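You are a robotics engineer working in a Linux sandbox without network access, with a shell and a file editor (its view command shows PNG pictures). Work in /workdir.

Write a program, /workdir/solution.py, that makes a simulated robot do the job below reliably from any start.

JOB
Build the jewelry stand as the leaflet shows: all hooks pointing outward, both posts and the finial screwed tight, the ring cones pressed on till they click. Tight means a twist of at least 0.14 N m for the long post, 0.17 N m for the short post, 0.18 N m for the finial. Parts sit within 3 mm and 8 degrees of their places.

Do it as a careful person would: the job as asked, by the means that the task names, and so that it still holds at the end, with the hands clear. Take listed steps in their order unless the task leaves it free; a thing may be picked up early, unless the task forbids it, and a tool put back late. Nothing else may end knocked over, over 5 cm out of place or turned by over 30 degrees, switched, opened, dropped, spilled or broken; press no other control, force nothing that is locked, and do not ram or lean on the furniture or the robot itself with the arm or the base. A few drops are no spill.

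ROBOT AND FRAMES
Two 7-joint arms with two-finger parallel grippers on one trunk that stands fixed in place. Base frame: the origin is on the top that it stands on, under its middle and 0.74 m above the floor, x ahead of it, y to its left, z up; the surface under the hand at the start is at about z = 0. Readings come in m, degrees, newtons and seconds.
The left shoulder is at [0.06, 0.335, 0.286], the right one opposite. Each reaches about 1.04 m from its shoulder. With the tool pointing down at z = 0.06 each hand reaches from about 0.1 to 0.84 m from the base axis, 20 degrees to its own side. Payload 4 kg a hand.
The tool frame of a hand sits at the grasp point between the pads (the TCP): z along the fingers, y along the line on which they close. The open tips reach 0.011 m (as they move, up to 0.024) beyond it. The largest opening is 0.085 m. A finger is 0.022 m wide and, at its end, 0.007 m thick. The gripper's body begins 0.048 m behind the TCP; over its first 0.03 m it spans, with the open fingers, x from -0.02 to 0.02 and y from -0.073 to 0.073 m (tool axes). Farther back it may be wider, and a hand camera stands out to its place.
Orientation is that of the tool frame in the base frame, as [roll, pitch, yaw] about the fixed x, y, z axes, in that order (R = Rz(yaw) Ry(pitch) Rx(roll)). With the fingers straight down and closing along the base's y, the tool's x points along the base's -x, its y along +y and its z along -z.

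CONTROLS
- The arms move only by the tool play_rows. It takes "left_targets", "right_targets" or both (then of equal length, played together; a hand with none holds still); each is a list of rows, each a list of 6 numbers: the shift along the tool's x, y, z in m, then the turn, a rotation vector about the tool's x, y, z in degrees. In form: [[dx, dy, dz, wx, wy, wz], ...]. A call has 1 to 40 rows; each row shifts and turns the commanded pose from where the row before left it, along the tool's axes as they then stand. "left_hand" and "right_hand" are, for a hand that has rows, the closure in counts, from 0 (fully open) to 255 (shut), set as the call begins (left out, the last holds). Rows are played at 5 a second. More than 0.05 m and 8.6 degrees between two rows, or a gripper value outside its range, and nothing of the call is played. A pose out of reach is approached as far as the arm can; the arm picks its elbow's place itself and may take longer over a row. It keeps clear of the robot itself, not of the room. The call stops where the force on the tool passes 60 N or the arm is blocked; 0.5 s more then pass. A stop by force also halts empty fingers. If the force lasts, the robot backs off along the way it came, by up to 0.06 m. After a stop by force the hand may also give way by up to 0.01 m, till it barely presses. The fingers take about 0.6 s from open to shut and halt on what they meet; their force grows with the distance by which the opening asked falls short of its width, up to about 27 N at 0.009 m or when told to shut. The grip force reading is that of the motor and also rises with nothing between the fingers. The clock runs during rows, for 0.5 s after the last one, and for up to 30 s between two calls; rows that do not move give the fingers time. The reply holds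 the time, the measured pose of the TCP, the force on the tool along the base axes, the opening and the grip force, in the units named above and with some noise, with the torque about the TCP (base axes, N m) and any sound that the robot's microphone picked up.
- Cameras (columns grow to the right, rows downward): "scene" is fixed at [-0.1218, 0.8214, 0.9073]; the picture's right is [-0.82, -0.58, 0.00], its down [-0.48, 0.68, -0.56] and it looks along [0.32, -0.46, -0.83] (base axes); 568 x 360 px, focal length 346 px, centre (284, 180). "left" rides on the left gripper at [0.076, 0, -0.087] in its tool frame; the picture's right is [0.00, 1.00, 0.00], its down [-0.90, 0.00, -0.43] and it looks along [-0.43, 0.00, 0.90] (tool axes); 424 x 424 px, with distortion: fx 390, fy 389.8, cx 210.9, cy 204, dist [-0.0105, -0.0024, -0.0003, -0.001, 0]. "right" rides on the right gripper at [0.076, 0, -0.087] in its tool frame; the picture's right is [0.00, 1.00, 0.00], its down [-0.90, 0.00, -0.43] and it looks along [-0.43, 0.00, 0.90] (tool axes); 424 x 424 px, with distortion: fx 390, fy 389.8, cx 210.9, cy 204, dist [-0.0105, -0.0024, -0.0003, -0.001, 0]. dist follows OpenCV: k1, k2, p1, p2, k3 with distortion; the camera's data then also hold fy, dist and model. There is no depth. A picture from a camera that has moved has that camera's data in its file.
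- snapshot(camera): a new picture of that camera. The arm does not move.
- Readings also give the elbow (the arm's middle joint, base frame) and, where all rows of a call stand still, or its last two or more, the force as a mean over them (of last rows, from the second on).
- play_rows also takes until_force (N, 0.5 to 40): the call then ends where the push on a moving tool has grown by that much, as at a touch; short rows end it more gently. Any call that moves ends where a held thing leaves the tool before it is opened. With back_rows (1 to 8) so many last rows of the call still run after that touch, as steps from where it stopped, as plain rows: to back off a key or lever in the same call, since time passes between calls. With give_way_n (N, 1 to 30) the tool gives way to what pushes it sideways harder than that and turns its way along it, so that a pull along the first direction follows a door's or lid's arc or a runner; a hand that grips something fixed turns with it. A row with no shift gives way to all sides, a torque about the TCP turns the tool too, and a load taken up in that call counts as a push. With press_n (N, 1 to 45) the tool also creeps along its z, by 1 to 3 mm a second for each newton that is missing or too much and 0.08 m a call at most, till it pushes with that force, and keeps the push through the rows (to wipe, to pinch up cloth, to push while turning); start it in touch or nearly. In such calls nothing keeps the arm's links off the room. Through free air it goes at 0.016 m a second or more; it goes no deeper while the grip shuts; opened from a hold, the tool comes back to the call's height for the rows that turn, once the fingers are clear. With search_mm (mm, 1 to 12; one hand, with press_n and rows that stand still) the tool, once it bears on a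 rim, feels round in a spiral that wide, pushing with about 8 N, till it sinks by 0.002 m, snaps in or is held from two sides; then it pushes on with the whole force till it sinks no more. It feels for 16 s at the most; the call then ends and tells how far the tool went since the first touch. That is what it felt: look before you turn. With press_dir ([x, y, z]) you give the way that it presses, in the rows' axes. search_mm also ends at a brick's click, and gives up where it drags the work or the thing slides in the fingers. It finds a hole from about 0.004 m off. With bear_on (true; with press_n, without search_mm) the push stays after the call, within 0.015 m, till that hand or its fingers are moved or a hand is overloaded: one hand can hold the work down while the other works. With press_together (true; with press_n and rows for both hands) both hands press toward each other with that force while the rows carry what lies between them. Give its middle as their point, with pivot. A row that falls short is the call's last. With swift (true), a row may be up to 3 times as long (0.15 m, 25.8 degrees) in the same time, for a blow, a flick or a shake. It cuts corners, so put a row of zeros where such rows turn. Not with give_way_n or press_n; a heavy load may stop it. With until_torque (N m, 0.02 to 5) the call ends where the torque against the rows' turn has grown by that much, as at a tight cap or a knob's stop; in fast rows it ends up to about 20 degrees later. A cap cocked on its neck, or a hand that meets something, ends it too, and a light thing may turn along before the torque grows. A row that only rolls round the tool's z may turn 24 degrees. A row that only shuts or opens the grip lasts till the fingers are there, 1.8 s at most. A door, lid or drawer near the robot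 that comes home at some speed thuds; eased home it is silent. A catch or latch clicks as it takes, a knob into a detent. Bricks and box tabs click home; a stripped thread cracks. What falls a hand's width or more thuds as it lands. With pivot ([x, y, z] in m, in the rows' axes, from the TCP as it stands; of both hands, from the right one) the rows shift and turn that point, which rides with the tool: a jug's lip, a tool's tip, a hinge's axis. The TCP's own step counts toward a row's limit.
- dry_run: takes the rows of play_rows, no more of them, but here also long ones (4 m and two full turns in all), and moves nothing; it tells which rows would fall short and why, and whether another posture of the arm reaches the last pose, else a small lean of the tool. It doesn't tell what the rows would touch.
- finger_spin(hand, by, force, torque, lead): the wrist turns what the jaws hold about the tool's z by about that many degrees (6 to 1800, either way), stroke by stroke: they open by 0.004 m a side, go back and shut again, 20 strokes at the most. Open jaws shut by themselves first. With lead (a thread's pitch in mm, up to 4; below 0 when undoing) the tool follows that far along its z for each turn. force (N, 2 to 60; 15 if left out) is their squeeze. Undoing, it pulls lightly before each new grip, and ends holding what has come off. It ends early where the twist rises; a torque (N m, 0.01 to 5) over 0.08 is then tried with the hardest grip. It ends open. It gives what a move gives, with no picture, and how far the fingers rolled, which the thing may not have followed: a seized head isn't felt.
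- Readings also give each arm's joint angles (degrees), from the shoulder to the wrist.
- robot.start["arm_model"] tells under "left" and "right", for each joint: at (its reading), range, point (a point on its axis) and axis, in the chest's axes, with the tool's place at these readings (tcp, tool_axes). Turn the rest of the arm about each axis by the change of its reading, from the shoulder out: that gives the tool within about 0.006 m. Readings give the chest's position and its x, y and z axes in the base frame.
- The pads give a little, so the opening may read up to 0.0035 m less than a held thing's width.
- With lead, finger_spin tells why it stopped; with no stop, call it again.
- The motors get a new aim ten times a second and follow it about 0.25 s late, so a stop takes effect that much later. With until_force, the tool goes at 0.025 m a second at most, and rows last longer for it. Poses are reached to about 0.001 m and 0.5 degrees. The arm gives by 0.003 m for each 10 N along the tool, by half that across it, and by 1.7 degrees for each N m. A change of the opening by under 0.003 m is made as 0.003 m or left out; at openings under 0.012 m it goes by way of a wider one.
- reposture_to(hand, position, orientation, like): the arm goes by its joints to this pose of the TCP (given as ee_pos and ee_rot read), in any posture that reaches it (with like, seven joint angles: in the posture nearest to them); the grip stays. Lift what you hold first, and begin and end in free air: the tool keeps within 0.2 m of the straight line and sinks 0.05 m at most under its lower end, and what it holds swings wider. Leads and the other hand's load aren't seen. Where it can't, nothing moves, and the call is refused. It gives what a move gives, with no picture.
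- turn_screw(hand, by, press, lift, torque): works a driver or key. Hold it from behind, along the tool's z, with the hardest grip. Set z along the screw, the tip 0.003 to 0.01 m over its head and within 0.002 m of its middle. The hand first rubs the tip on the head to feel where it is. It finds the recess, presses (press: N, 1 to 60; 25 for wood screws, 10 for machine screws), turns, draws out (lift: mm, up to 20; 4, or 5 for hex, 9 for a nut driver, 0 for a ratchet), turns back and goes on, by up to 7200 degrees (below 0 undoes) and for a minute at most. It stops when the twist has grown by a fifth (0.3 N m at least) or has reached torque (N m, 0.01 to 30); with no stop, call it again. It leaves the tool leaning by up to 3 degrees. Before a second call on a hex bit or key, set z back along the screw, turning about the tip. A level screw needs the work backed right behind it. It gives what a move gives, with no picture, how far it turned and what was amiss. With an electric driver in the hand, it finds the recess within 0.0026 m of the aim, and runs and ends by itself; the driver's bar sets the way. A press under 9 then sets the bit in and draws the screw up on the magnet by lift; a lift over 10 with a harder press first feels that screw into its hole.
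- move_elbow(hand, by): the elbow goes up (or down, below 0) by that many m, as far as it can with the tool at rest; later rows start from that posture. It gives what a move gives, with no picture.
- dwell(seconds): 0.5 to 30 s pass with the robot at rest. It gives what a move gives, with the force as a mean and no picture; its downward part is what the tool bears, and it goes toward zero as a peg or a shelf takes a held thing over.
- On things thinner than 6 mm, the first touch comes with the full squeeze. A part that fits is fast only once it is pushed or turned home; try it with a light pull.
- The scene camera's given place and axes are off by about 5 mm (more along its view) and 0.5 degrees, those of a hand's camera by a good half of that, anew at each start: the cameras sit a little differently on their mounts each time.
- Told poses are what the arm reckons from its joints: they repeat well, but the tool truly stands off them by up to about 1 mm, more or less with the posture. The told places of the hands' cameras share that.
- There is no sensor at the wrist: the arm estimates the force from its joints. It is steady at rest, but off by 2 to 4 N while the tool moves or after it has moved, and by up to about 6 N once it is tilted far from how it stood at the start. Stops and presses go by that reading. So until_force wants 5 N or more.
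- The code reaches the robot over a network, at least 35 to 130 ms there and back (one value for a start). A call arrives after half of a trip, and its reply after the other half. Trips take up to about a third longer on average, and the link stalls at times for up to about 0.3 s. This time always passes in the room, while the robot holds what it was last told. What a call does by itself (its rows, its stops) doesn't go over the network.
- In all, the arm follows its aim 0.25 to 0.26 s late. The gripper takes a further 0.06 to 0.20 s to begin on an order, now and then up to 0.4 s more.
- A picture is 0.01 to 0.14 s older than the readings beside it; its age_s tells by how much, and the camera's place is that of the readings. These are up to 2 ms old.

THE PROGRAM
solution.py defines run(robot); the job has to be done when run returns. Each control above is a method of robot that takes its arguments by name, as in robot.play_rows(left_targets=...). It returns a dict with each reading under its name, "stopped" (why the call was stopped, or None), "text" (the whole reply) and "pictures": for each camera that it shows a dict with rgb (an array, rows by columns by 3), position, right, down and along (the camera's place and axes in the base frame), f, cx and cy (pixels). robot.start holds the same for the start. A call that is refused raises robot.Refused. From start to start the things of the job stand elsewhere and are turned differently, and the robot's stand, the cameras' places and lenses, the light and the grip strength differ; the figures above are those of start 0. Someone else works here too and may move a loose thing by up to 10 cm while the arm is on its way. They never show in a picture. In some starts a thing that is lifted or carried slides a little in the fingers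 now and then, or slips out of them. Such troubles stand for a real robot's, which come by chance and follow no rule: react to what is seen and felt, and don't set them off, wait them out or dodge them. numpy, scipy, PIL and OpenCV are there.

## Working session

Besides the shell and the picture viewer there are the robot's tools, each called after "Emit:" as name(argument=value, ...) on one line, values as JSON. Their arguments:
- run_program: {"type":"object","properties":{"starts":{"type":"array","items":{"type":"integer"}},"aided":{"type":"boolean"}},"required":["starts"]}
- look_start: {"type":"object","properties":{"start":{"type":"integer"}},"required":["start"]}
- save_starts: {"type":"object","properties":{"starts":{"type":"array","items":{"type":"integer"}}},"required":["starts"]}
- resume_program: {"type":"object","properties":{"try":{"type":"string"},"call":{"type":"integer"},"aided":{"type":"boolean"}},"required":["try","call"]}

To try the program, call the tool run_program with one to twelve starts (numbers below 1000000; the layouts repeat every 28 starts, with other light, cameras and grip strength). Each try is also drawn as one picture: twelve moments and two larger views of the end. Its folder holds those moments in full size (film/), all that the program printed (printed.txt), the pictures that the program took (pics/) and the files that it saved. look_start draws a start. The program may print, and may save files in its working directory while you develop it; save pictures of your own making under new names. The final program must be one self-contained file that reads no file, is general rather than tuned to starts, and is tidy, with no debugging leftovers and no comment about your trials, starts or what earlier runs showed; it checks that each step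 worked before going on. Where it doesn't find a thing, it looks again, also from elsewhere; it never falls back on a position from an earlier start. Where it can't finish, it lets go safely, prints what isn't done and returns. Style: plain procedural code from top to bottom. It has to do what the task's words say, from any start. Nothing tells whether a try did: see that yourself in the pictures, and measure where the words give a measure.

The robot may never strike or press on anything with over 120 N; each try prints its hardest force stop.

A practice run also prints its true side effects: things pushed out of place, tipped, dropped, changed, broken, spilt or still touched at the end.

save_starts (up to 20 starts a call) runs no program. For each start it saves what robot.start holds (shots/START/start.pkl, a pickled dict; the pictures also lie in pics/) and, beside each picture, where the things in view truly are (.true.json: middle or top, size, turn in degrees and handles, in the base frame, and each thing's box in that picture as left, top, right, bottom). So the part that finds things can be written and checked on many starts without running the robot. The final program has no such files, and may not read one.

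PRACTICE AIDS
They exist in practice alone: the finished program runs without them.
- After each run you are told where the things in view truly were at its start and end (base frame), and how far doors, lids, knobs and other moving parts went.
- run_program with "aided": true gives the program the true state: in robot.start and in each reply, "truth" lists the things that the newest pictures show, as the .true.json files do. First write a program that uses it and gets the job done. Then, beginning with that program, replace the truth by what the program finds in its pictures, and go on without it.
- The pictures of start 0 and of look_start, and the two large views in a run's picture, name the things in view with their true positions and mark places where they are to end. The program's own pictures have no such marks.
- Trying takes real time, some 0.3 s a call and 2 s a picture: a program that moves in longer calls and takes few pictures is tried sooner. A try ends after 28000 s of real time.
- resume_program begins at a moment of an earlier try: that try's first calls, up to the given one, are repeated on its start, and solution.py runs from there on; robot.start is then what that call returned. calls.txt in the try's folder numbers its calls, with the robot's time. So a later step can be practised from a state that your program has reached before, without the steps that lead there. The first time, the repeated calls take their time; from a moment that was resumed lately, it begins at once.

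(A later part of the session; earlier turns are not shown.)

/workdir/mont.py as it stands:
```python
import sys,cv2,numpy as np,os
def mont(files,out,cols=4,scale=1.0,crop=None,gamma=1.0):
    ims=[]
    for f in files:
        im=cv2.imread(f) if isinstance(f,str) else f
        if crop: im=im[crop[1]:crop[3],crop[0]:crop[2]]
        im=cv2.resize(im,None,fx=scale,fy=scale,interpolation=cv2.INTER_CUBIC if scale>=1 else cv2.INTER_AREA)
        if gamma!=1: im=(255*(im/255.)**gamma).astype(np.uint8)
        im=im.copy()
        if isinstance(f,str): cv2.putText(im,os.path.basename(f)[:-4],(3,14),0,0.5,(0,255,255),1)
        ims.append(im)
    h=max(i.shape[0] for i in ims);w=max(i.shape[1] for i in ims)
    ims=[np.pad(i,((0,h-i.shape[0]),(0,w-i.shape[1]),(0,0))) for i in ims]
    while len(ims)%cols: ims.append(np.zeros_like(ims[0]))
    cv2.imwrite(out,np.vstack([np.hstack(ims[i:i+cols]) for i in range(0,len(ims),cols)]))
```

```bash
cd /workdir; cat > t1.py <<'EOF'
import pickle,numpy as np
from scipy.spatial.transform import Rotation as Rot
np.set_printoptions(precision=4,suppress=True,linewidth=150)
def fk(m,q):
    R=np.eye(3);t=np.zeros(3);P=[];A=[]
    for p,a,d in zip(m['point'],m['axis'],np.array(q)-m['at']):
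        p=np.array(p);a=np.array(a)/np.linalg.norm(a)
        P.append(R@p+t);A.append(R@a)
        r=Rot.from_rotvec(a*np.radians(d)).as_matrix()
        t=t+R@(p-r@p);R=R@r
    return np.array(P),np.array(A),R@m['tcp']+t,R@np.array(m['tool_axes']).T
for s in (0,9):
  d=pickle.load(open(f'shots/{s}/start.pkl','rb'))
  for h in ('left','right'):
    P,A,t,R=fk(d['arm_model'][h],np.zeros(7))
    if s==0: print(h);print(np.c_[P,A]);print(t);print(R)
    else: print(P[[1,3,5]],t)
for s in range(28):
    d=pickle.load(open(f'shots/{s}/start.pkl','rb'))
    o=[]
    for h in ('left','right'):
        R=Rot.from_euler('xyz',d[h+'_ee_rot'],degrees=True).as_matrix();c=d['pictures'][h]
        im=np.array(c['rgb']).reshape(-1,3).astype(float)
        g=im[(im[:,1]>im[:,0]*1.12)&(im[:,1]>25)]
        o+=[R.T@(c['position']-np.array(d[h+'_ee_pos'])),R.T@c['along'],np.median(g,0)]
    if s<3: print(o[0],o[1],o[3],o[4],c['f'],c['cx'],c['cy'],c['dist'])
    print(s,o[2],o[5],(o[2]/o[2][1]).round(2),(o[5]/o[5][1]).round(2),c['f'],c['cx'],c['cy'])
EOF
python3 t1.py
```

```text
left
[[ 0.06    0.33   -0.1283  0.      0.     -1.    ]
 [ 0.06    0.3354  0.     -0.      1.      0.    ]
 [ 0.06    0.3418  0.2104  0.      0.      1.    ]
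 [ 0.0599  0.3353  0.4208 -0.      1.     -0.    ]
 [ 0.06    0.329   0.6293  0.      0.0001  1.    ]
 [ 0.0599  0.3288  0.7352 -0.      1.     -0.0001]
 [ 0.06    0.3286  0.9027  0.0001  0.0001  1.    ]]
[0.06   0.3286 1.0447]
[[-1.      0.      0.0001]
 [-0.     -1.      0.0001]
 [ 0.0001  0.0001  1.    ]]
right
[[ 0.06   -0.33   -0.1283  0.      0.      1.    ]
 [ 0.06   -0.3354  0.     -0.      1.      0.    ]
 [ 0.06   -0.3417  0.2104 -0.0001  0.     -1.    ]
 [ 0.06   -0.3354  0.4207 -0.0001  1.     -0.    ]
 [ 0.06   -0.329   0.6292 -0.0001 -0.0001 -1.    ]
 [ 0.06   -0.3288  0.7351 -0.0002  1.     -0.    ]
 [ 0.06   -0.3287  0.9025 -0.0001  0.     -1.    ]]
[ 0.06   -0.3287  1.0446]
[[-1.      0.0001  0.0001]
 [-0.0001 -1.     -0.    ]
 [ 0.0001 -0.      1.    ]]
[[0.06   0.3354 0.    ]
 [0.0599 0.3354 0.4208]
 [0.0599 0.3289 0.7352]] [0.0598 0.3287 1.0447]
[[ 0.06   -0.3354  0.    ]
 [ 0.06   -0.3354  0.4208]
 [ 0.0601 -0.3288  0.7352]] [ 0.0601 -0.3288  1.0447]
[ 0.0751 -0.0012 -0.0871] [-0.4308  0.0002  0.9025] [ 0.0761  0.0018 -0.0871] [-0.4305 -0.0003  0.9026] 390.0 210.9 204.0 [-0.0105 -0.0024 -0.0003 -0.001   0.    ]
0 [71. 91. 77.] [62. 77. 63.] [0.78 1.   0.85] [0.81 1.   0.82] 390.0 210.9 204.0
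[ 0.0752 -0.0009 -0.0869] [-0.4303  0.0008  0.9027] [ 0.0762  0.0019 -0.0869] [-0.4297  0.0013  0.903 ] 390.0 210.9 204.0 [-0.0105 -0.0024 -0.0003 -0.001   0.    ]
1 [77. 94. 78.] [77. 94. 76.] [0.82 1.   0.83] [0.82 1.   0.81] 390.0 210.9 204.0
[ 0.0752 -0.0008 -0.087 ] [-0.4316 -0.0007  0.9021] [ 0.0761  0.0021 -0.087 ] [-0.4316  0.0001  0.9021] 390.0 210.9 204.0 [-0.0105 -0.0024 -0.0003 -0.001   0.    ]
2 [81. 99. 84.] [101. 122. 103.] [0.82 1.   0.85] [0.83 1.   0.84] 390.0 210.9 204.0
3 [70. 89. 74.] [74. 91. 74.] [0.79 1.   0.83] [0.81 1.   0.81] 390.0 210.9 204.0
4 [ 85. 101.  78.] [77. 93. 73.] [0.84 1.   0.77] [0.83 1.   0.78] 390.0 210.9 204.0
5 [70. 84. 68.] [83. 98. 79.] [0.83 1.   0.81] [0.85 1.   0.81] 390.0 210.9 204.0
6 [64. 80. 66.] [70. 88. 72.] [0.8  1.   0.82] [0.8  1.   0.82] 390.0 210.9 204.0
7 [72. 89. 73.] [ 90. 118. 101.] [0.81 1.   0.82] [0.76 1.   0.86] 390.0 210.9 204.0
8 [77. 98. 83.] [107. 132. 110.] [0.79 1.   0.85] [0.81 1.   0.83] 390.0 210.9 204.0
9 [ 83. 100.  83.] [73. 90. 74.] [0.83 1.   0.83] [0.81 1.   0.82] 390.0 210.9 204.0
10 [59. 74. 60.] [58. 73. 61.] [0.8  1.   0.81] [0.79 1.   0.84] 390.0 210.9 204.0
11 [76. 88. 70.] [75. 91. 76.] [0.86 1.   0.8 ] [0.82 1.   0.84] 390.0 210.9 204.0
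12 [ 90. 106.  83.] [ 95. 110.  84.] [0.85 1.   0.78] [0.86 1.   0.76] 390.0 210.9 204.0
13 [101. 118.  94.] [ 95. 115.  95.] [0.86 1.   0.8 ] [0.83 1.   0.83] 390.0 210.9 204.0
14 [64. 77. 62.] [ 90. 104.  82.] [0.83 1.   0.81] [0.87 1.   0.79] 390.0 210.9 204.0
15 [75. 94. 82.] [62. 76. 65.] [0.8  1.   0.87] [0.82 1.   0.86] 390.0 210.9 204.0
16 [58. 74. 62.] [75. 97. 82.] [0.78 1.   0.84] [0.77 1.   0.85] 390.0 210.9 204.0
17 [79. 97. 78.] [ 88. 108.  88.] [0.81 1.   0.8 ] [0.81 1.   0.81] 390.0 210.9 204.0
18 [ 85. 100.  82.] [ 89. 106.  87.] [0.85 1.   0.82] [0.84 1.   0.82] 390.0 210.9 204.0
19 [ 83. 105.  87.] [73. 94. 84.] [0.79 1.   0.83] [0.78 1.   0.89] 390.0 210.9 204.0
20 [64. 79. 63.] [ 92. 110.  88.] [0.81 1.   0.8 ] [0.84 1.   0.8 ] 390.0 210.9 204.0
21 [73. 86. 68.] [69. 84. 70.] [0.85 1.   0.79] [0.82 1.   0.83] 390.0 210.9 204.0
22 [ 83. 101.  81.] [ 80. 100.  83.] [0.82 1.   0.8 ] [0.8  1.   0.83] 390.0 210.9 204.0
23 [72. 87. 68.] [ 84. 104.  82.] [0.83 1.   0.78] [0.81 1.   0.79] 390.0 210.9 204.0
24 [ 82. 103.  87.] [79. 99. 84.] [0.8  1.   0.84] [0.8  1.   0.85] 390.0 210.9 204.0
25 [76. 91. 76.] [77. 93. 74.] [0.84 1.   0.84] [0.83 1.   0.8 ] 390.0 210.9 204.0
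26 [68. 81. 65.] [69. 79. 61.] [0.84 1.   0.8 ] [0.87 1.   0.77] 390.0 210.9 204.0
27 [70. 83. 66.] [76. 93. 77.] [0.84 1.   0.8 ] [0.82 1.   0.83] 390.0 210.9 204.0
```

```bash
cd /workdir; mkdir -p src; cat > src/a_base.py <<'EOF'
import cv2
import numpy as np
from scipy.spatial.transform import Rotation

HANDS = ("left", "right")
OTHER = {"left": "right", "right": "left"}
SHOULDER = {"left": np.array([0.06, 0.33, 0.286]), "right": np.array([0.06, -0.33, 0.286])}
JOINT_SIGN = {"left": np.array([-1, 1, 1, 1, 1, 1, 1]), "right": np.array([1, 1, -1, 1, -1, 1, -1])}
UPPER_ARM, FOREARM, WRIST_TO_TCP = 0.4208, 0.3144, 0.3095
STILL = [0.0] * 6

state = {}


# ---------------------------------------------------------------- poses

def shift(x=0.0, y=0.0, z=0.0):
    pose = np.eye(4)
    pose[:3, 3] = x, y, z
    return pose


def turn(axis, degrees):
    i, j = {"x": (1, 2), "y": (2, 0), "z": (0, 1)}[axis]
    cos, sin = np.cos(np.radians(degrees)), np.sin(np.radians(degrees))
    pose = np.eye(4)
    pose[i, i], pose[i, j], pose[j, i], pose[j, j] = cos, -sin, sin, cos
    return pose


def make_pose(position, axes):
    pose = np.eye(4)
    pose[:3, :3], pose[:3, 3] = axes, position
    return pose


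def inverse(pose):
    return make_pose(-pose[:3, :3].T @ pose[:3, 3], pose[:3, :3].T)


def apply(pose, points):
    return np.asarray(points) @ pose[:3, :3].T + pose[:3, 3]


def twist_pose(twist):
    return make_pose(twist[:3], Rotation.from_rotvec(twist[3:]).as_matrix())


def gap(a, b):
    """Distance in metres and angle in degrees between two poses."""
    cos = (np.trace(a[:3, :3].T @ b[:3, :3]) - 1) / 2
    return np.linalg.norm(a[:3, 3] - b[:3, 3]), np.degrees(np.arccos(np.clip(cos, -1, 1)))


def heading(vector):
    return np.degrees(np.arctan2(vector[1], vector[0]))


def wrap(degrees, period=360):
    return (degrees + period / 2) % period - period / 2


# ---------------------------------------------------------------- arm kinematics

def arm_chain(hand, joints):
    """Elbow, wrist and tool pose for joint angles that are all counted about +z and +y."""
    upper = shift(*SHOULDER[hand]) @ turn("z", joints[0]) @ turn("y", joints[1]) @ shift(z=UPPER_ARM)
    lower = upper @ turn("z", joints[2]) @ turn("y", joints[3]) @ shift(z=FOREARM)
    tool = lower @ turn("z", joints[4]) @ turn("y", joints[5]) @ turn("z", joints[6] + 180) @ shift(z=WRIST_TO_TCP)
    return upper[:3, 3], lower[:3, 3], tool


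def postures(hand, tool, room=12):
    """Elbow-up joint angles that reach a tool pose with some room to the wrist's limits."""
    reach = tool[:3, 3] - WRIST_TO_TCP * tool[:3, 2] - SHOULDER[hand]
    span = np.linalg.norm(reach)
    if not 0.252 < span < 0.727:
        return []
    bend = np.degrees(np.arccos((span ** 2 - UPPER_ARM ** 2 - FOREARM ** 2) / (2 * UPPER_ARM * FOREARM)))
    rise = np.degrees(np.arccos((span ** 2 + UPPER_ARM ** 2 - FOREARM ** 2) / (2 * UPPER_ARM * span)))
    swing, lean = heading(reach), np.degrees(np.arccos(reach[2] / span)) - rise
    wrist = (turn("y", -lean - bend) @ turn("z", -swing) @ tool @ turn("z", 180))[:3, :3]
    roll, pitch, spin = heading(wrist[:2, 2]), np.degrees(np.arccos(np.clip(wrist[2, 2], -1, 1))), heading(wrist[2, :2] * [-1, 1])
    found = []
    for ends in ((roll, pitch, spin), (wrap(roll + 180), -pitch, wrap(spin + 180))):
        if abs(ends[0]) < 175 - room and abs(ends[1]) < 117 - room / 2 and abs(ends[2]) < 175 - room:
            found.append(np.array([swing, lean, 0, bend, *ends]))
    return sorted(found, key=lambda joints: abs(joints[4]))
EOF
cat > src/dev_motion.py <<'EOF'
import pickle,time
LOG=[]
def tool_pose(hand):
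    r=state['reading']
    return make_pose(r[hand+'_ee_pos'],Rotation.from_euler('xyz',r[hand+'_ee_rot'],degrees=True).as_matrix())
def joints_of(hand): return np.array(state['reading'][hand+'_joint angles'])*JOINT_SIGN[hand]
def note(r):
    state['reading']=r
    for h in HANDS:
        d,a=gap(state['aim'][h],tool_pose(h))
        if d>0.0025 or a>0.8: state['aim'][h]=tool_pose(h)
    return r
def rows_through(start,poses,step=0.045,angle=8):
    rows=[]
    for goal in poses:
        d,a=gap(start,goal); n=int(max(1,np.ceil(d/step),np.ceil(a/angle)))
        sp=Rotation.from_matrix(start[:3,:3].T@goal[:3,:3]).as_rotvec()/n
        ax=start[:3,:3]
        for _ in range(n):
            rows.append([float(v) for v in (*(ax.T@(goal[:3,3]-start[:3,3])/n),*np.degrees(sp))]); ax=ax@Rotation.from_rotvec(sp).as_matrix()
        start=goal
    return rows
def move(hand,poses,step=0.045,angle=8,**kw):
    if not isinstance(poses,list):poses=[poses]
    rows=rows_through(state['aim'][hand],poses,step,angle)
    state['aim'][hand]=poses[-1]
    for i in range(0,len(rows),40):
        r=state['robot'].play_rows(**{hand+'_targets':rows[i:i+40]},**kw)
        if r['stopped']:break
    return note(r)
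def jaws(hand,w):
    return note(state['robot'].play_rows(**{hand+'_targets':[STILL],hand+'_hand':int(np.clip(255-w/0.085*255,0,255))}))
def repost(hand,T,q):
    r=state['robot'].reposture_to(hand=hand,position=[float(v) for v in T[:3,3]],orientation=[float(v) for v in Rotation.from_matrix(T[:3,:3]).as_euler('xyz',degrees=True)],like=[float(v) for v in q*JOINT_SIGN[hand]])
    state['aim'][hand]=T
    return note(r)
def travel(hand,T,zsafe=0.25,q=None):
    q0=joints_of(hand)
    if q is None:
        qs=postures(hand,T)
        if not qs: print('no posture');return None
        q=min(qs,key=lambda x:np.abs(x-q0).max())
    A=state['aim'][hand]
    n=int(np.abs(q-q0).max()/7)+2
    path=[arm_chain(hand,q0+(q-q0)*i/n)[2] for i in range(1,n)]
    for P in path:P[2,3]=max(P[2,3],zsafe)
    up=A.copy();up[2,3]=max(A[2,3],zsafe); ov=T.copy();ov[2,3]=max(T[2,3],zsafe)
    r=move(hand,[up]+path+[ov,T]) 
    print('travel',hand,r['time'],r['stopped'],np.round(gap(T,tool_pose(hand)),4),np.round(q),np.round(joints_of(hand)-q))
    return r
def begin(robot):
    state['robot']=robot;state['reading']=robot.start;state['aim']={h:tool_pose(h) for h in HANDS}
MOUNT=make_pose([0.076,0,-0.087],np.array([[0,1,0],[-0.9026,0,-0.4305],[-0.4305,0,0.9026]]).T)
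def view_pose(target,dist,yaw,pitch):
    cam=shift(*target)@turn('z',yaw)@turn('y',-pitch)@make_pose([0,0,0],np.array([[0,1,0],[1,0,0],[0,0,-1.]]).T)@shift(z=-dist)
    return cam@inverse(MOUNT)
def snap(c,name):
    r=state['robot'].snapshot(camera=c)
    r['reading']={k:v for k,v in state['reading'].items() if k not in('pictures','text')}
    pickle.dump(r,open(name+'.pkl','wb'))
    cv2.imwrite(name+'.png',np.array(r['pictures'][c]['rgb'])[...,::-1])
    return r
EOF
cat src/a_base.py src/dev_motion.py > solution.py; cat >> solution.py <<'EOF'
def run(robot):
    begin(robot)
    sl=np.array([t for t in robot.start['truth'] if t['name']=='marble slab'][0]['centre'])
    park={'left':shift(0.3,0.62,0.35)@turn('z',30)@turn('x',180),'right':shift(0.3,-0.6,0.35)@turn('z',-30)@turn('x',180)}
    for h in HANDS: travel(h,park[h])
    for h in HANDS:
        az=heading(sl-SHOULDER[h]);k=0
        for dy in (-150,-100,-50,0,50,100,150):
            for pitch,d in ((10,0.36),(40,0.3)):
                T=view_pose(sl,d,az+180+dy,pitch)
                if travel(h,T,0.15) is None: continue
                snap(h,f'{h}_cal{k}');k+=1
        T=view_pose(sl+[0,0,0.004],0.16,90,0)
        travel(h,T,0.15)
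        for w in (0.085,0.06,0.04,0.02,0.0):
            jaws(h,w);snap(h,f'{h}_fin{int(w*1000)}')
        jaws(h,0.085)
        travel(h,park[h])
    A=shift(0.42,0.15,0.33)@turn('z',-90)@turn('x',180)
    travel('left',A)
    travel('right',view_pose([0.42,0.15,0.40],0.36,90,90),0.33)
    for yaw in (0,90):
        move('left',A@turn('z',-yaw))
        for w in (0.085,0.02):
            jaws('left',w);snap('right',f'hand_{yaw}_{int(w*1000)}')
EOF
python3 - <<'EOF'
exec(open('/workdir/src/a_base.py').read())
import pickle
d=pickle.load(open('/workdir/shots/0/start.pkl','rb'))
for h in HANDS:
    q=np.array(d[h+'_joint angles'])*JOINT_SIGN[h]
    T=arm_chain(h,q)[2];print(T.round(3),d[h+'_ee_pos'])
    for p in postures(h,T,0): print(p.round(1),gap(arm_chain(h,p)[2],T))
EOF
```

```text
[[-1.    -0.     0.001  0.398]
 [-0.     1.    -0.001  0.479]
 [-0.001 -0.001 -1.     0.307]
 [ 0.     0.     0.     1.   ]] [0.4043, 0.4797, 0.3052]
[ 2.380e+01  9.100e+00  0.000e+00  9.670e+01 -1.000e-01  7.420e+01
 -1.562e+02] (np.float64(7.850462293418876e-17), np.float64(0.0))
[[-1.     0.     0.     0.373]
 [ 0.     1.    -0.     0.058]
 [-0.    -0.    -1.     0.313]
 [ 0.     0.     0.     1.   ]] [0.3712, 0.059, 0.3122]
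[  51.1   26.3    0.    71.2   -0.    82.5 -128.9] (np.float64(1.594436429147036e-16), np.float64(0.0))
```

Emit:
run_program(starts=[6,22,11], aided=true)

```text
start 6: the program ran to its end; ended at 190 s after 98 calls; force stops 0; side effects: none; picture: runs/007_start6/film.png
truly, at the start (base frame, m): marble slab middle [0.29, 0.05, 0.016], turned -90.0 degrees; earring dish middle [0.355, 0.405, 0.013], turned -124.0 degrees; two-sided mirror middle [0.351, 0.276, 0.041], turned -94.0 degrees; six-way hub middle [0.47, -0.325, 0.013], turned 99.0 degrees; long hook middle [0.435, 0.105, 0.007], turned -33.0 degrees; long hook middle [0.418, 0.016, 0.007], turned 148.0 degrees; long hook middle [0.129, -0.063, 0.007], turned -51.0 degrees; long hook middle [0.484, -0.141, 0.007], turned 121.0 degrees; long hook middle [0.17, -0.366, 0.007], turned -73.0 degrees; four-way hub middle [0.458, 0.221, 0.013], turned -152.0 degrees; short hook middle [0.428, 0.356, 0.007], turned 89.0 degrees; short hook middle [0.116, 0.26, 0.007], turned 93.0 degrees; short hook middle [0.584, 0.374, 0.007], turned -165.0 degrees; short hook middle [0.466, 0.423, 0.007], turned 172.0 degrees; ring cone middle [0.249, -0.177, 0.008], turned -80.0 degrees; ring cone middle [0.263, -0.447, 0.008], turned 81.0 degrees
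truly, at the end (base frame, m): marble slab middle [0.29, 0.05, 0.016], turned -90.0 degrees; earring dish middle [0.355, 0.405, 0.013], turned -124.0 degrees; two-sided mirror middle [0.351, 0.276, 0.041], turned -94.0 degrees; six-way hub middle [0.47, -0.325, 0.013], turned 99.0 degrees; long hook middle [0.435, 0.105, 0.007], turned -33.0 degrees; long hook middle [0.418, 0.016, 0.007], turned 148.0 degrees; long hook middle [0.129, -0.063, 0.007], turned -51.0 degrees; long hook middle [0.17, -0.366, 0.007], turned -73.0 degrees; four-way hub middle [0.458, 0.221, 0.013], turned -152.0 degrees; short hook middle [0.428, 0.356, 0.007], turned 89.0 degrees; short hook middle [0.116, 0.26, 0.007], turned 93.0 degrees; short hook middle [0.584, 0.374, 0.007], turned -165.0 degrees; short hook middle [0.466, 0.423, 0.007], turned 172.0 degrees; ring cone middle [0.249, -0.177, 0.008], turned -80.0 degrees; ring cone middle [0.263, -0.447, 0.008], turned 81.0 degrees; ring cone middle [0.253, -0.311, 0.008], turned -72.0 degrees
 3.   8.]
travel left 64.2 None [0.0013 0.    ] [ -55.   19.    0.   94.    7.   82. -157.] [-25.   1.  34.   1.  -9.  -0.  12.]
travel left 67.1 None [0.0018 0.    ] [ -28.    1.    0.  135.  -19.   37. -113.] [-34.  -1.  35.   1.  -0.   1.   1.]
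travel left 75.2 None [0.0013 0.3655] [-27.  28.   0. 141.  87. -23. -26.] [ 30.   7. -40.  -1. -65.  21.  65.]
travel left 89.8 None [0.0008 0.1   ] [50.  9.  0. 89. -0. 82. 20.] [ 28.   3. -34.  -1.   6.   0.  -7.]
travel right 96.0 None [0.0003 0.1593] [ 63.  29.   0.  77.  -7.  88. 155.] [-17.   3.  29.  -1. -12.   3.  11.]
travel right 98.8 None [0.0005 0.    ] [ 42.  11.   0. 123.  18.  37. 120.] [-33.   4.  39.  -1. -17.  -2.  17.]
travel right 101.9 None [0.0004 0.    ] [ 67.  23.   0.  87. -15.  75. 113.] [-26.   5.  41.  -1. -17.   6.  15.]
travel right 105.0 None [0.0005 0.    ] [36. 27.  0. 98. 17. 59. 68.] [-32.   9.  50.  -1. -31.  -1.  28.]
travel right 108.0 None [0.0011 0.2022] [ 66.  16.   0.  98. -15.  59.  65.] [-39.   9.  55.  -1. -22.   9.  20.]
travel right 110.9 None [0.001  0.1381] [45. 42.  0. 70.  9. 80. 34.] [-24.  10.  54.  -1. -37.   4.  27.]
travel right 113.9 None [0.0004 0.2758] [ 59.  12.   0. 103.  -0.  50.   0.] [-51.  18.  76.  -2. -41.  11.  37.]
travel right 117.4 None [0.0008 0.    ] [59. 49.  0. 57.  0. 89.  0.] [-20.  11.  57.  -1. -41.   9.  24.]
travel right 121.2 None [0.0012 0.3053] [ 51.  16.   0.  98.  15.  59. -65.] [-48.  31.  91.  -1. -59.  12.  54.]
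travel right 125.3 None [0.0015 0.    ] [ 72.  42.   0.  70.  -9.  80. -34.] [-27.  15.  64.  -2. -42.  17.  29.]
travel right 129.8 None [0.0011 0.    ] [  50.   23.    0.   87.   15.   75. -113.] [-40.  35.  97.  -2. -61.  15.  55.]
travel right 133.9 None [0.0004 0.    ] [ 81.  27.   0.  98. -17.  59. -68.] [-41.  25.  77.  -2. -43.  29.  38.]
travel right 138.8 None [0.0002 0.    ] [  55.   29.    0.   77.    7.   88. -155.] [-35.  27.  89.  -2. -49.  15.  46.]
travel right 142.6 None [0.0004 0.    ] [  75.   11.    0.  123.  -18.   37. -120.] [-57.  32.  90.  -2. -45.  34.  48.]
travel right 158.4 None [0.0008 0.    ] [ 67.  54.   0.  73. -10.  77. 161.] [-0.  0. -0. -0. -0.  0. -0.]
travel right 172.2 None [0.0015 0.1733] [-48.   7.   0.  91.  -0.  82. -18.] [ 2. -0. -3.  0.  0.  0. -1.]
travel left 176.4 None [0.0015 0.2449] [-27.  13.   0.  88.  -0.  80.  63.] [ 45.  13. -69.  -1.  24.   5. -24.]
travel right 180.9 None [0.0008 0.    ] [ -8.  11.   0. 105.  64.  86.  64.] [-14.   1.  16.  -0.  -2.  -3.   2.]

start 22: the program ran to its end; ended at 192 s after 98 calls; force stops 0; side effects: none; picture: runs/007_start22/film.png
truly, at the start (base frame, m): marble slab middle [0.29, 0.05, 0.016], turned -90.0 degrees; earring dish middle [0.143, 0.268, 0.013], turned -103.0 degrees; two-sided mirror middle [0.367, 0.262, 0.041], turned -89.0 degrees; six-way hub middle [0.421, -0.154, 0.013], turned 90.0 degrees; long hook middle [0.088, -0.196, 0.007], turned 92.0 degrees; long hook middle [0.435, -0.363, 0.007], turned 154.0 degrees; long hook middle [0.283, -0.131, 0.014], turned 66.0 degrees; long hook middle [0.223, -0.361, 0.007], turned 4.0 degrees; long hook middle [0.206, -0.437, 0.007], turned -31.0 degrees; four-way hub middle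 [0.523, 0.36, 0.013], turned -169.0 degrees; short hook middle [0.371, 0.43, 0.007], turned -50.0 degrees; short hook middle [0.415, 0.151, 0.007], turned -45.0 degrees; ring cone middle [0.152, 0.012, 0.008], turned -98.0 degrees; ring cone middle [0.142, -0.112, 0.008], turned -13.0 degrees; ring cone middle [0.388, -0.26, 0.008], turned -126.0 degrees; long post middle [0.395, 0.035, 0.054], turned -55.0 degrees
truly, at the end (base frame, m): marble slab middle [0.29, 0.05, 0.016], turned -90.0 degrees; earring dish middle [0.143, 0.268, 0.013], turned -103.0 degrees; two-sided mirror middle [0.367, 0.262, 0.041], turned -89.0 degrees; long hook middle [0.088, -0.196, 0.007], turned 92.0 degrees; long hook middle [0.435, -0.363, 0.007], turned 154.0 degrees; long hook middle [0.283, -0.131, 0.014], turned 66.0 degrees; long hook middle [0.223, -0.361, 0.007], turned 4.0 degrees; long hook middle [0.206, -0.437, 0.007], turned -31.0 degrees; four-way hub middle [0.523, 0.36, 0.013], turned -169.0 degrees; short hook middle [0.448, 0.499, 0.007], turned 85.0 degrees; short hook middle [0.415, 0.151, 0.007], turned -45.0 degrees; ring cone middle [0.152, 0.012, 0.008], turned -98.0 degrees; ring cone middle [0.142, -0.112, 0.008], turned -13.0 degrees; ring cone middle [0.388, -0.26, 0.008], turned -126.0 degrees; long post middle [0.395, 0.035, 0.054], turned -55.0 degrees; short post middle [0.159, 0.114, 0.013], turned 80.0 degrees
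.  1.  4.]
travel left 65.2 None [0.0007 0.1851] [ -55.   19.    0.   94.    7.   82. -157.] [-12.  -0.  16.   1.  -4.  -1.   5.]
travel left 67.8 None [0.0013 0.1186] [ -28.    1.    0.  135.  -19.   37. -113.] [-19.  -1.  20.   1.  -1.   0.   2.]
travel left 76.0 None [0.0012 0.3397] [-27.  28.   0. 141.  87. -23. -26.] [ 29.   7. -39.  -1. -57.  21.  58.]
travel left 91.1 None [0.0008 0.1414] [50.  9.  0. 89. -0. 82. 20.] [ 28.   3. -34.  -1.   6.   0.  -6.]
travel right 97.3 None [0.0008 0.0984] [ 63.  29.   0.  77.  -7.  88. 155.] [-16.   3.  27.  -1. -11.   2.  11.]
travel right 100.2 None [0.0014 0.2543] [ 42.  11.   0. 123.  18.  37. 120.] [-30.   3.  35.  -1. -15.  -2.  15.]
travel right 103.0 None [0.0006 0.    ] [ 67.  23.   0.  87. -15.  75. 113.] [-23.   4.  36.  -1. -15.   5.  14.]
travel right 106.1 None [0.0011 0.    ] [36. 27.  0. 98. 17. 59. 68.] [-30.   8.  47.  -1. -29.  -1.  26.]
travel right 109.2 None [0.0007 0.4407] [ 66.  16.   0.  98. -15.  59.  65.] [-36.   8.  50.  -2. -21.   8.  19.]
travel right 112.1 None [0.0011 0.0941] [45. 42.  0. 70.  9. 80. 34.] [-23.  10.  51.  -1. -34.   4.  25.]
travel right 115.1 None [0.0011 0.    ] [ 59.  12.   0. 103.  -0.  50.   0.] [-50.  16.  73.  -2. -38.   9.  34.]
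travel right 118.6 None [0.0013 0.2199] [59. 49.  0. 57.  0. 89.  0.] [-19.  10.  55.  -2. -39.   9.  23.]
travel right 122.5 None [0.0006 0.3994] [ 51.  16.   0.  98.  15.  59. -65.] [-48.  28.  88.  -2. -56.  11.  51.]
travel right 126.3 None [0.0009 0.1734] [ 72.  42.   0.  70.  -9.  80. -34.] [-26.  14.  62.  -1. -41.  15.  28.]
travel right 130.8 None [0.0012 0.1497] [  50.   23.    0.   87.   15.   75. -113.] [-40.  34.  95.  -2. -59.  14.  54.]
travel right 134.9 None [0.0009 0.    ] [ 81.  27.   0.  98. -17.  59. -68.] [-41.  23.  75.  -2. -41.  27.  37.]
travel right 139.8 None [0.0008 0.0301] [  55.   29.    0.   77.    7.   88. -155.] [-35.  28.  90.  -2. -50.  16.  46.]
travel right 143.6 None [0.0005 0.137 ] [  75.   11.    0.  123.  -18.   37. -120.] [-57.  34.  91.  -2. -46.  36.  49.]
travel right 159.5 None [0.001  0.1687] [ 67.  54.   0.  73. -10.  77. 161.] [-1.  0.  1. -0. -1.  0.  1.]
travel right 173.7 None [0.0012 0.4687] [-48.   7.   0.  91.  -0.  82. -18.] [ 1. -0. -2.  0.  1. -0. -1.]
travel left 177.9 None [0.001 0.245] [-27.  13.   0.  88.  -0.  80.  63.] [ 45.  13. -69.  -1.  24.   5. -24.]
travel right 182.5 None [0.0006 0.    ] [ -8.  11.   0. 105.  64.  86.  64.] [-14.   1.  17.  -0.  -2.  -3.   2.]

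start 11: the program ran to its end; ended at 196 s after 99 calls; force stops 0; side effects: none; picture: runs/007_start11/film.png
truly, at the start (base frame, m): marble slab middle [0.31, -0.055, 0.016], turned -90.0 degrees; earring dish middle [0.147, 0.089, 0.013], turned 34.0 degrees; two-sided mirror middle [0.284, 0.17, 0.041], turned -97.0 degrees; six-way hub middle [0.457, -0.293, 0.013], turned -93.0 degrees; long hook middle [0.126, -0.188, 0.007], turned -55.0 degrees; long hook middle [0.508, -0.519, 0.007], turned 175.0 degrees; long hook middle [0.193, -0.164, 0.007], turned 100.0 degrees; long hook middle [0.487, -0.198, 0.007], turned 177.0 degrees; long hook middle [0.504, -0.406, 0.007], turned 89.0 degrees; four-way hub middle [0.464, -0.026, 0.013], turned -174.0 degrees; short hook middle [0.351, 0.313, 0.007], turned 15.0 degrees; short hook middle [0.366, 0.445, 0.007], turned 14.0 degrees; short hook middle [0.433, 0.312, 0.007], turned -121.0 degrees; short hook middle [0.568, 0.169, 0.007], turned 132.0 degrees; ring cone middle [0.488, -0.119, 0.008], turned -123.0 degrees; ring cone middle [0.372, -0.297, 0.008], turned 88.0 degrees
truly, at the end (base frame, m): marble slab middle [0.31, -0.055, 0.016], turned -90.0 degrees; earring dish middle [0.147, 0.089, 0.013], turned 34.0 degrees; two-sided mirror middle [0.284, 0.17, 0.041], turned -97.0 degrees; six-way hub middle [0.457, -0.293, 0.013], turned -93.0 degrees; long hook middle [0.126, -0.188, 0.007], turned -55.0 degrees; long hook middle [0.508, -0.519, 0.007], turned 175.0 degrees; long hook middle [0.193, -0.164, 0.007], turned 100.0 degrees; long hook middle [0.487, -0.198, 0.007], turned 177.0 degrees; long hook middle [0.504, -0.406, 0.007], turned 89.0 degrees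; long hook middle [0.325, -0.589, 0.007], turned 44.0 degrees; four-way hub middle [0.464, -0.026, 0.013], turned -174.0 degrees; short hook middle [0.351, 0.313, 0.007], turned 15.0 degrees; short hook middle [0.366, 0.445, 0.007], turned 14.0 degrees; short hook middle [0.433, 0.312, 0.007], turned -121.0 degrees; short hook middle [0.568, 0.169, 0.007], turned 132.0 degrees; ring cone middle [0.488, -0.119, 0.008], turned -123.0 degrees
0.]
travel left 64.9 None [0.0009 0.1166] [ -61.   31.    0.   74.    7.   89. -155.] [-23.   3.  41.   1. -19.   1.  18.]
travel left 67.9 None [0.0008 0.1952] [ -41.   13.    0.  121.  -17.   38. -121.] [-30.   1.  36.   1. -12.   4.  14.]
travel left 77.8 None [0.0014 0.1566] [-41.  32.   0. 127.  99. -19. -53.] [ 26.   6. -36.  -1. -63.  23.  67.]
travel left 91.8 None [0.0013 0.1414] [50.  9.  0. 89. -0. 82. 20.] [ 20.   2. -25.  -1.   4.   0.  -4.]
travel right 98.0 None [0.0005 0.    ] [ 52.  20.   0.  92.  -7.  82. 156.] [-21.   3.  30.  -1.  -9.   2.  10.]
travel right 101.0 None [0.001 0.   ] [ 26.   3.   0. 133.  19.  36. 114.] [-30.   1.  32.  -1.  -4.  -1.   4.]
travel right 104.2 None [0.0004 0.    ] [ 58.  14.   0. 100. -15.  72. 116.] [-30.   4.  40.  -1. -11.   4.  12.]
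travel right 107.5 None [0.0003 0.1213] [ 21.  20.   0. 110.  17.  55.  63.] [-33.   7.  45.  -1. -22.  -2.  23.]
travel right 110.9 None [0.0004 0.    ] [ 57.   7.   0. 110. -16.  57.  67.] [-45.   6.  53.  -2. -12.   4.  12.]
travel right 113.8 None [0.0007 0.4028] [32. 33.  0. 87.  9. 72. 31.] [-28.  10.  50.  -1. -30.   3.  27.]
travel right 117.0 None [0.0008 0.2574] [ 48.   3.   0. 114.   0.  48.  -0.] [-67.  15.  82.  -2. -26.   5.  26.]
travel right 120.7 None [0.0013 0.    ] [48. 39.  0. 77. -0. 79. -0.] [-27.  12.  55.  -1. -34.   8.  28.]
travel right 124.8 None [0.0009 0.1315] [ 38.   7.   0. 110.  16.  57. -67.] [-59.  33.  96.  -1. -52.   8.  54.]
travel right 129.0 None [0.0015 0.2375] [ 63.  33.   0.  87.  -9.  72. -31.] [-33.  16.  63.  -2. -36.  16.  32.]
travel right 133.7 None [0.0005 0.    ] [  38.   14.    0.  100.   15.   72. -116.] [-48.  40. 101.  -2. -55.  13.  60.]
travel right 138.1 None [0.0009 0.1269] [ 75.  20.   0. 110. -17.  55. -63.] [-47.  24.  77.  -2. -36.  26.  39.]
travel right 143.2 None [0.0013 0.2258] [  43.   20.    0.   92.    7.   82. -156.] [-43.  39. 101.  -1. -49.  19.  58.]
travel right 147.5 None [0.0007 0.3079] [  69.    3.    0.  133.  -19.   36. -114.] [-64.  42. 102.  -2. -41.  39.  54.]
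travel right 162.9 None [0.0015 0.1731] [ 60.  45.   0.  94. -14.  65. 159.] [-3.  0.  5. -0. -3.  1.  3.]
travel right 177.4 None [0.0015 0.3317] [-48.   7.   0.  91.  -0.  82. -18.] [ 2. -0. -3.  0.  0.  0. -0.]
travel left 182.4 None [0.0011 0.2236] [-27.  13.   0.  88.  -0.  80.  63.] [ 42.  10. -62.  -1.  21.   3. -20.]
travel right 186.8 None [0.0005 0.    ] [ -8.  11.   0. 105.  64.  86.  64.] [-14.   1.  16.  -0.  -2.  -3.   2.]
```

```bash
cd /workdir; python3 -c "
from mont import *
d='runs/007_start22/'
mont([d+n+'.png' for n in 'hand_0_85 hand_0_20 hand_90_85 hand_90_20 left_fin85 left_fin40 left_fin20 left_fin0 right_fin85 right_cal0 right_cal1 right_cal6'.split()],'tmp/a.png',gamma=0.7)
"
```

```text
(no output)
```

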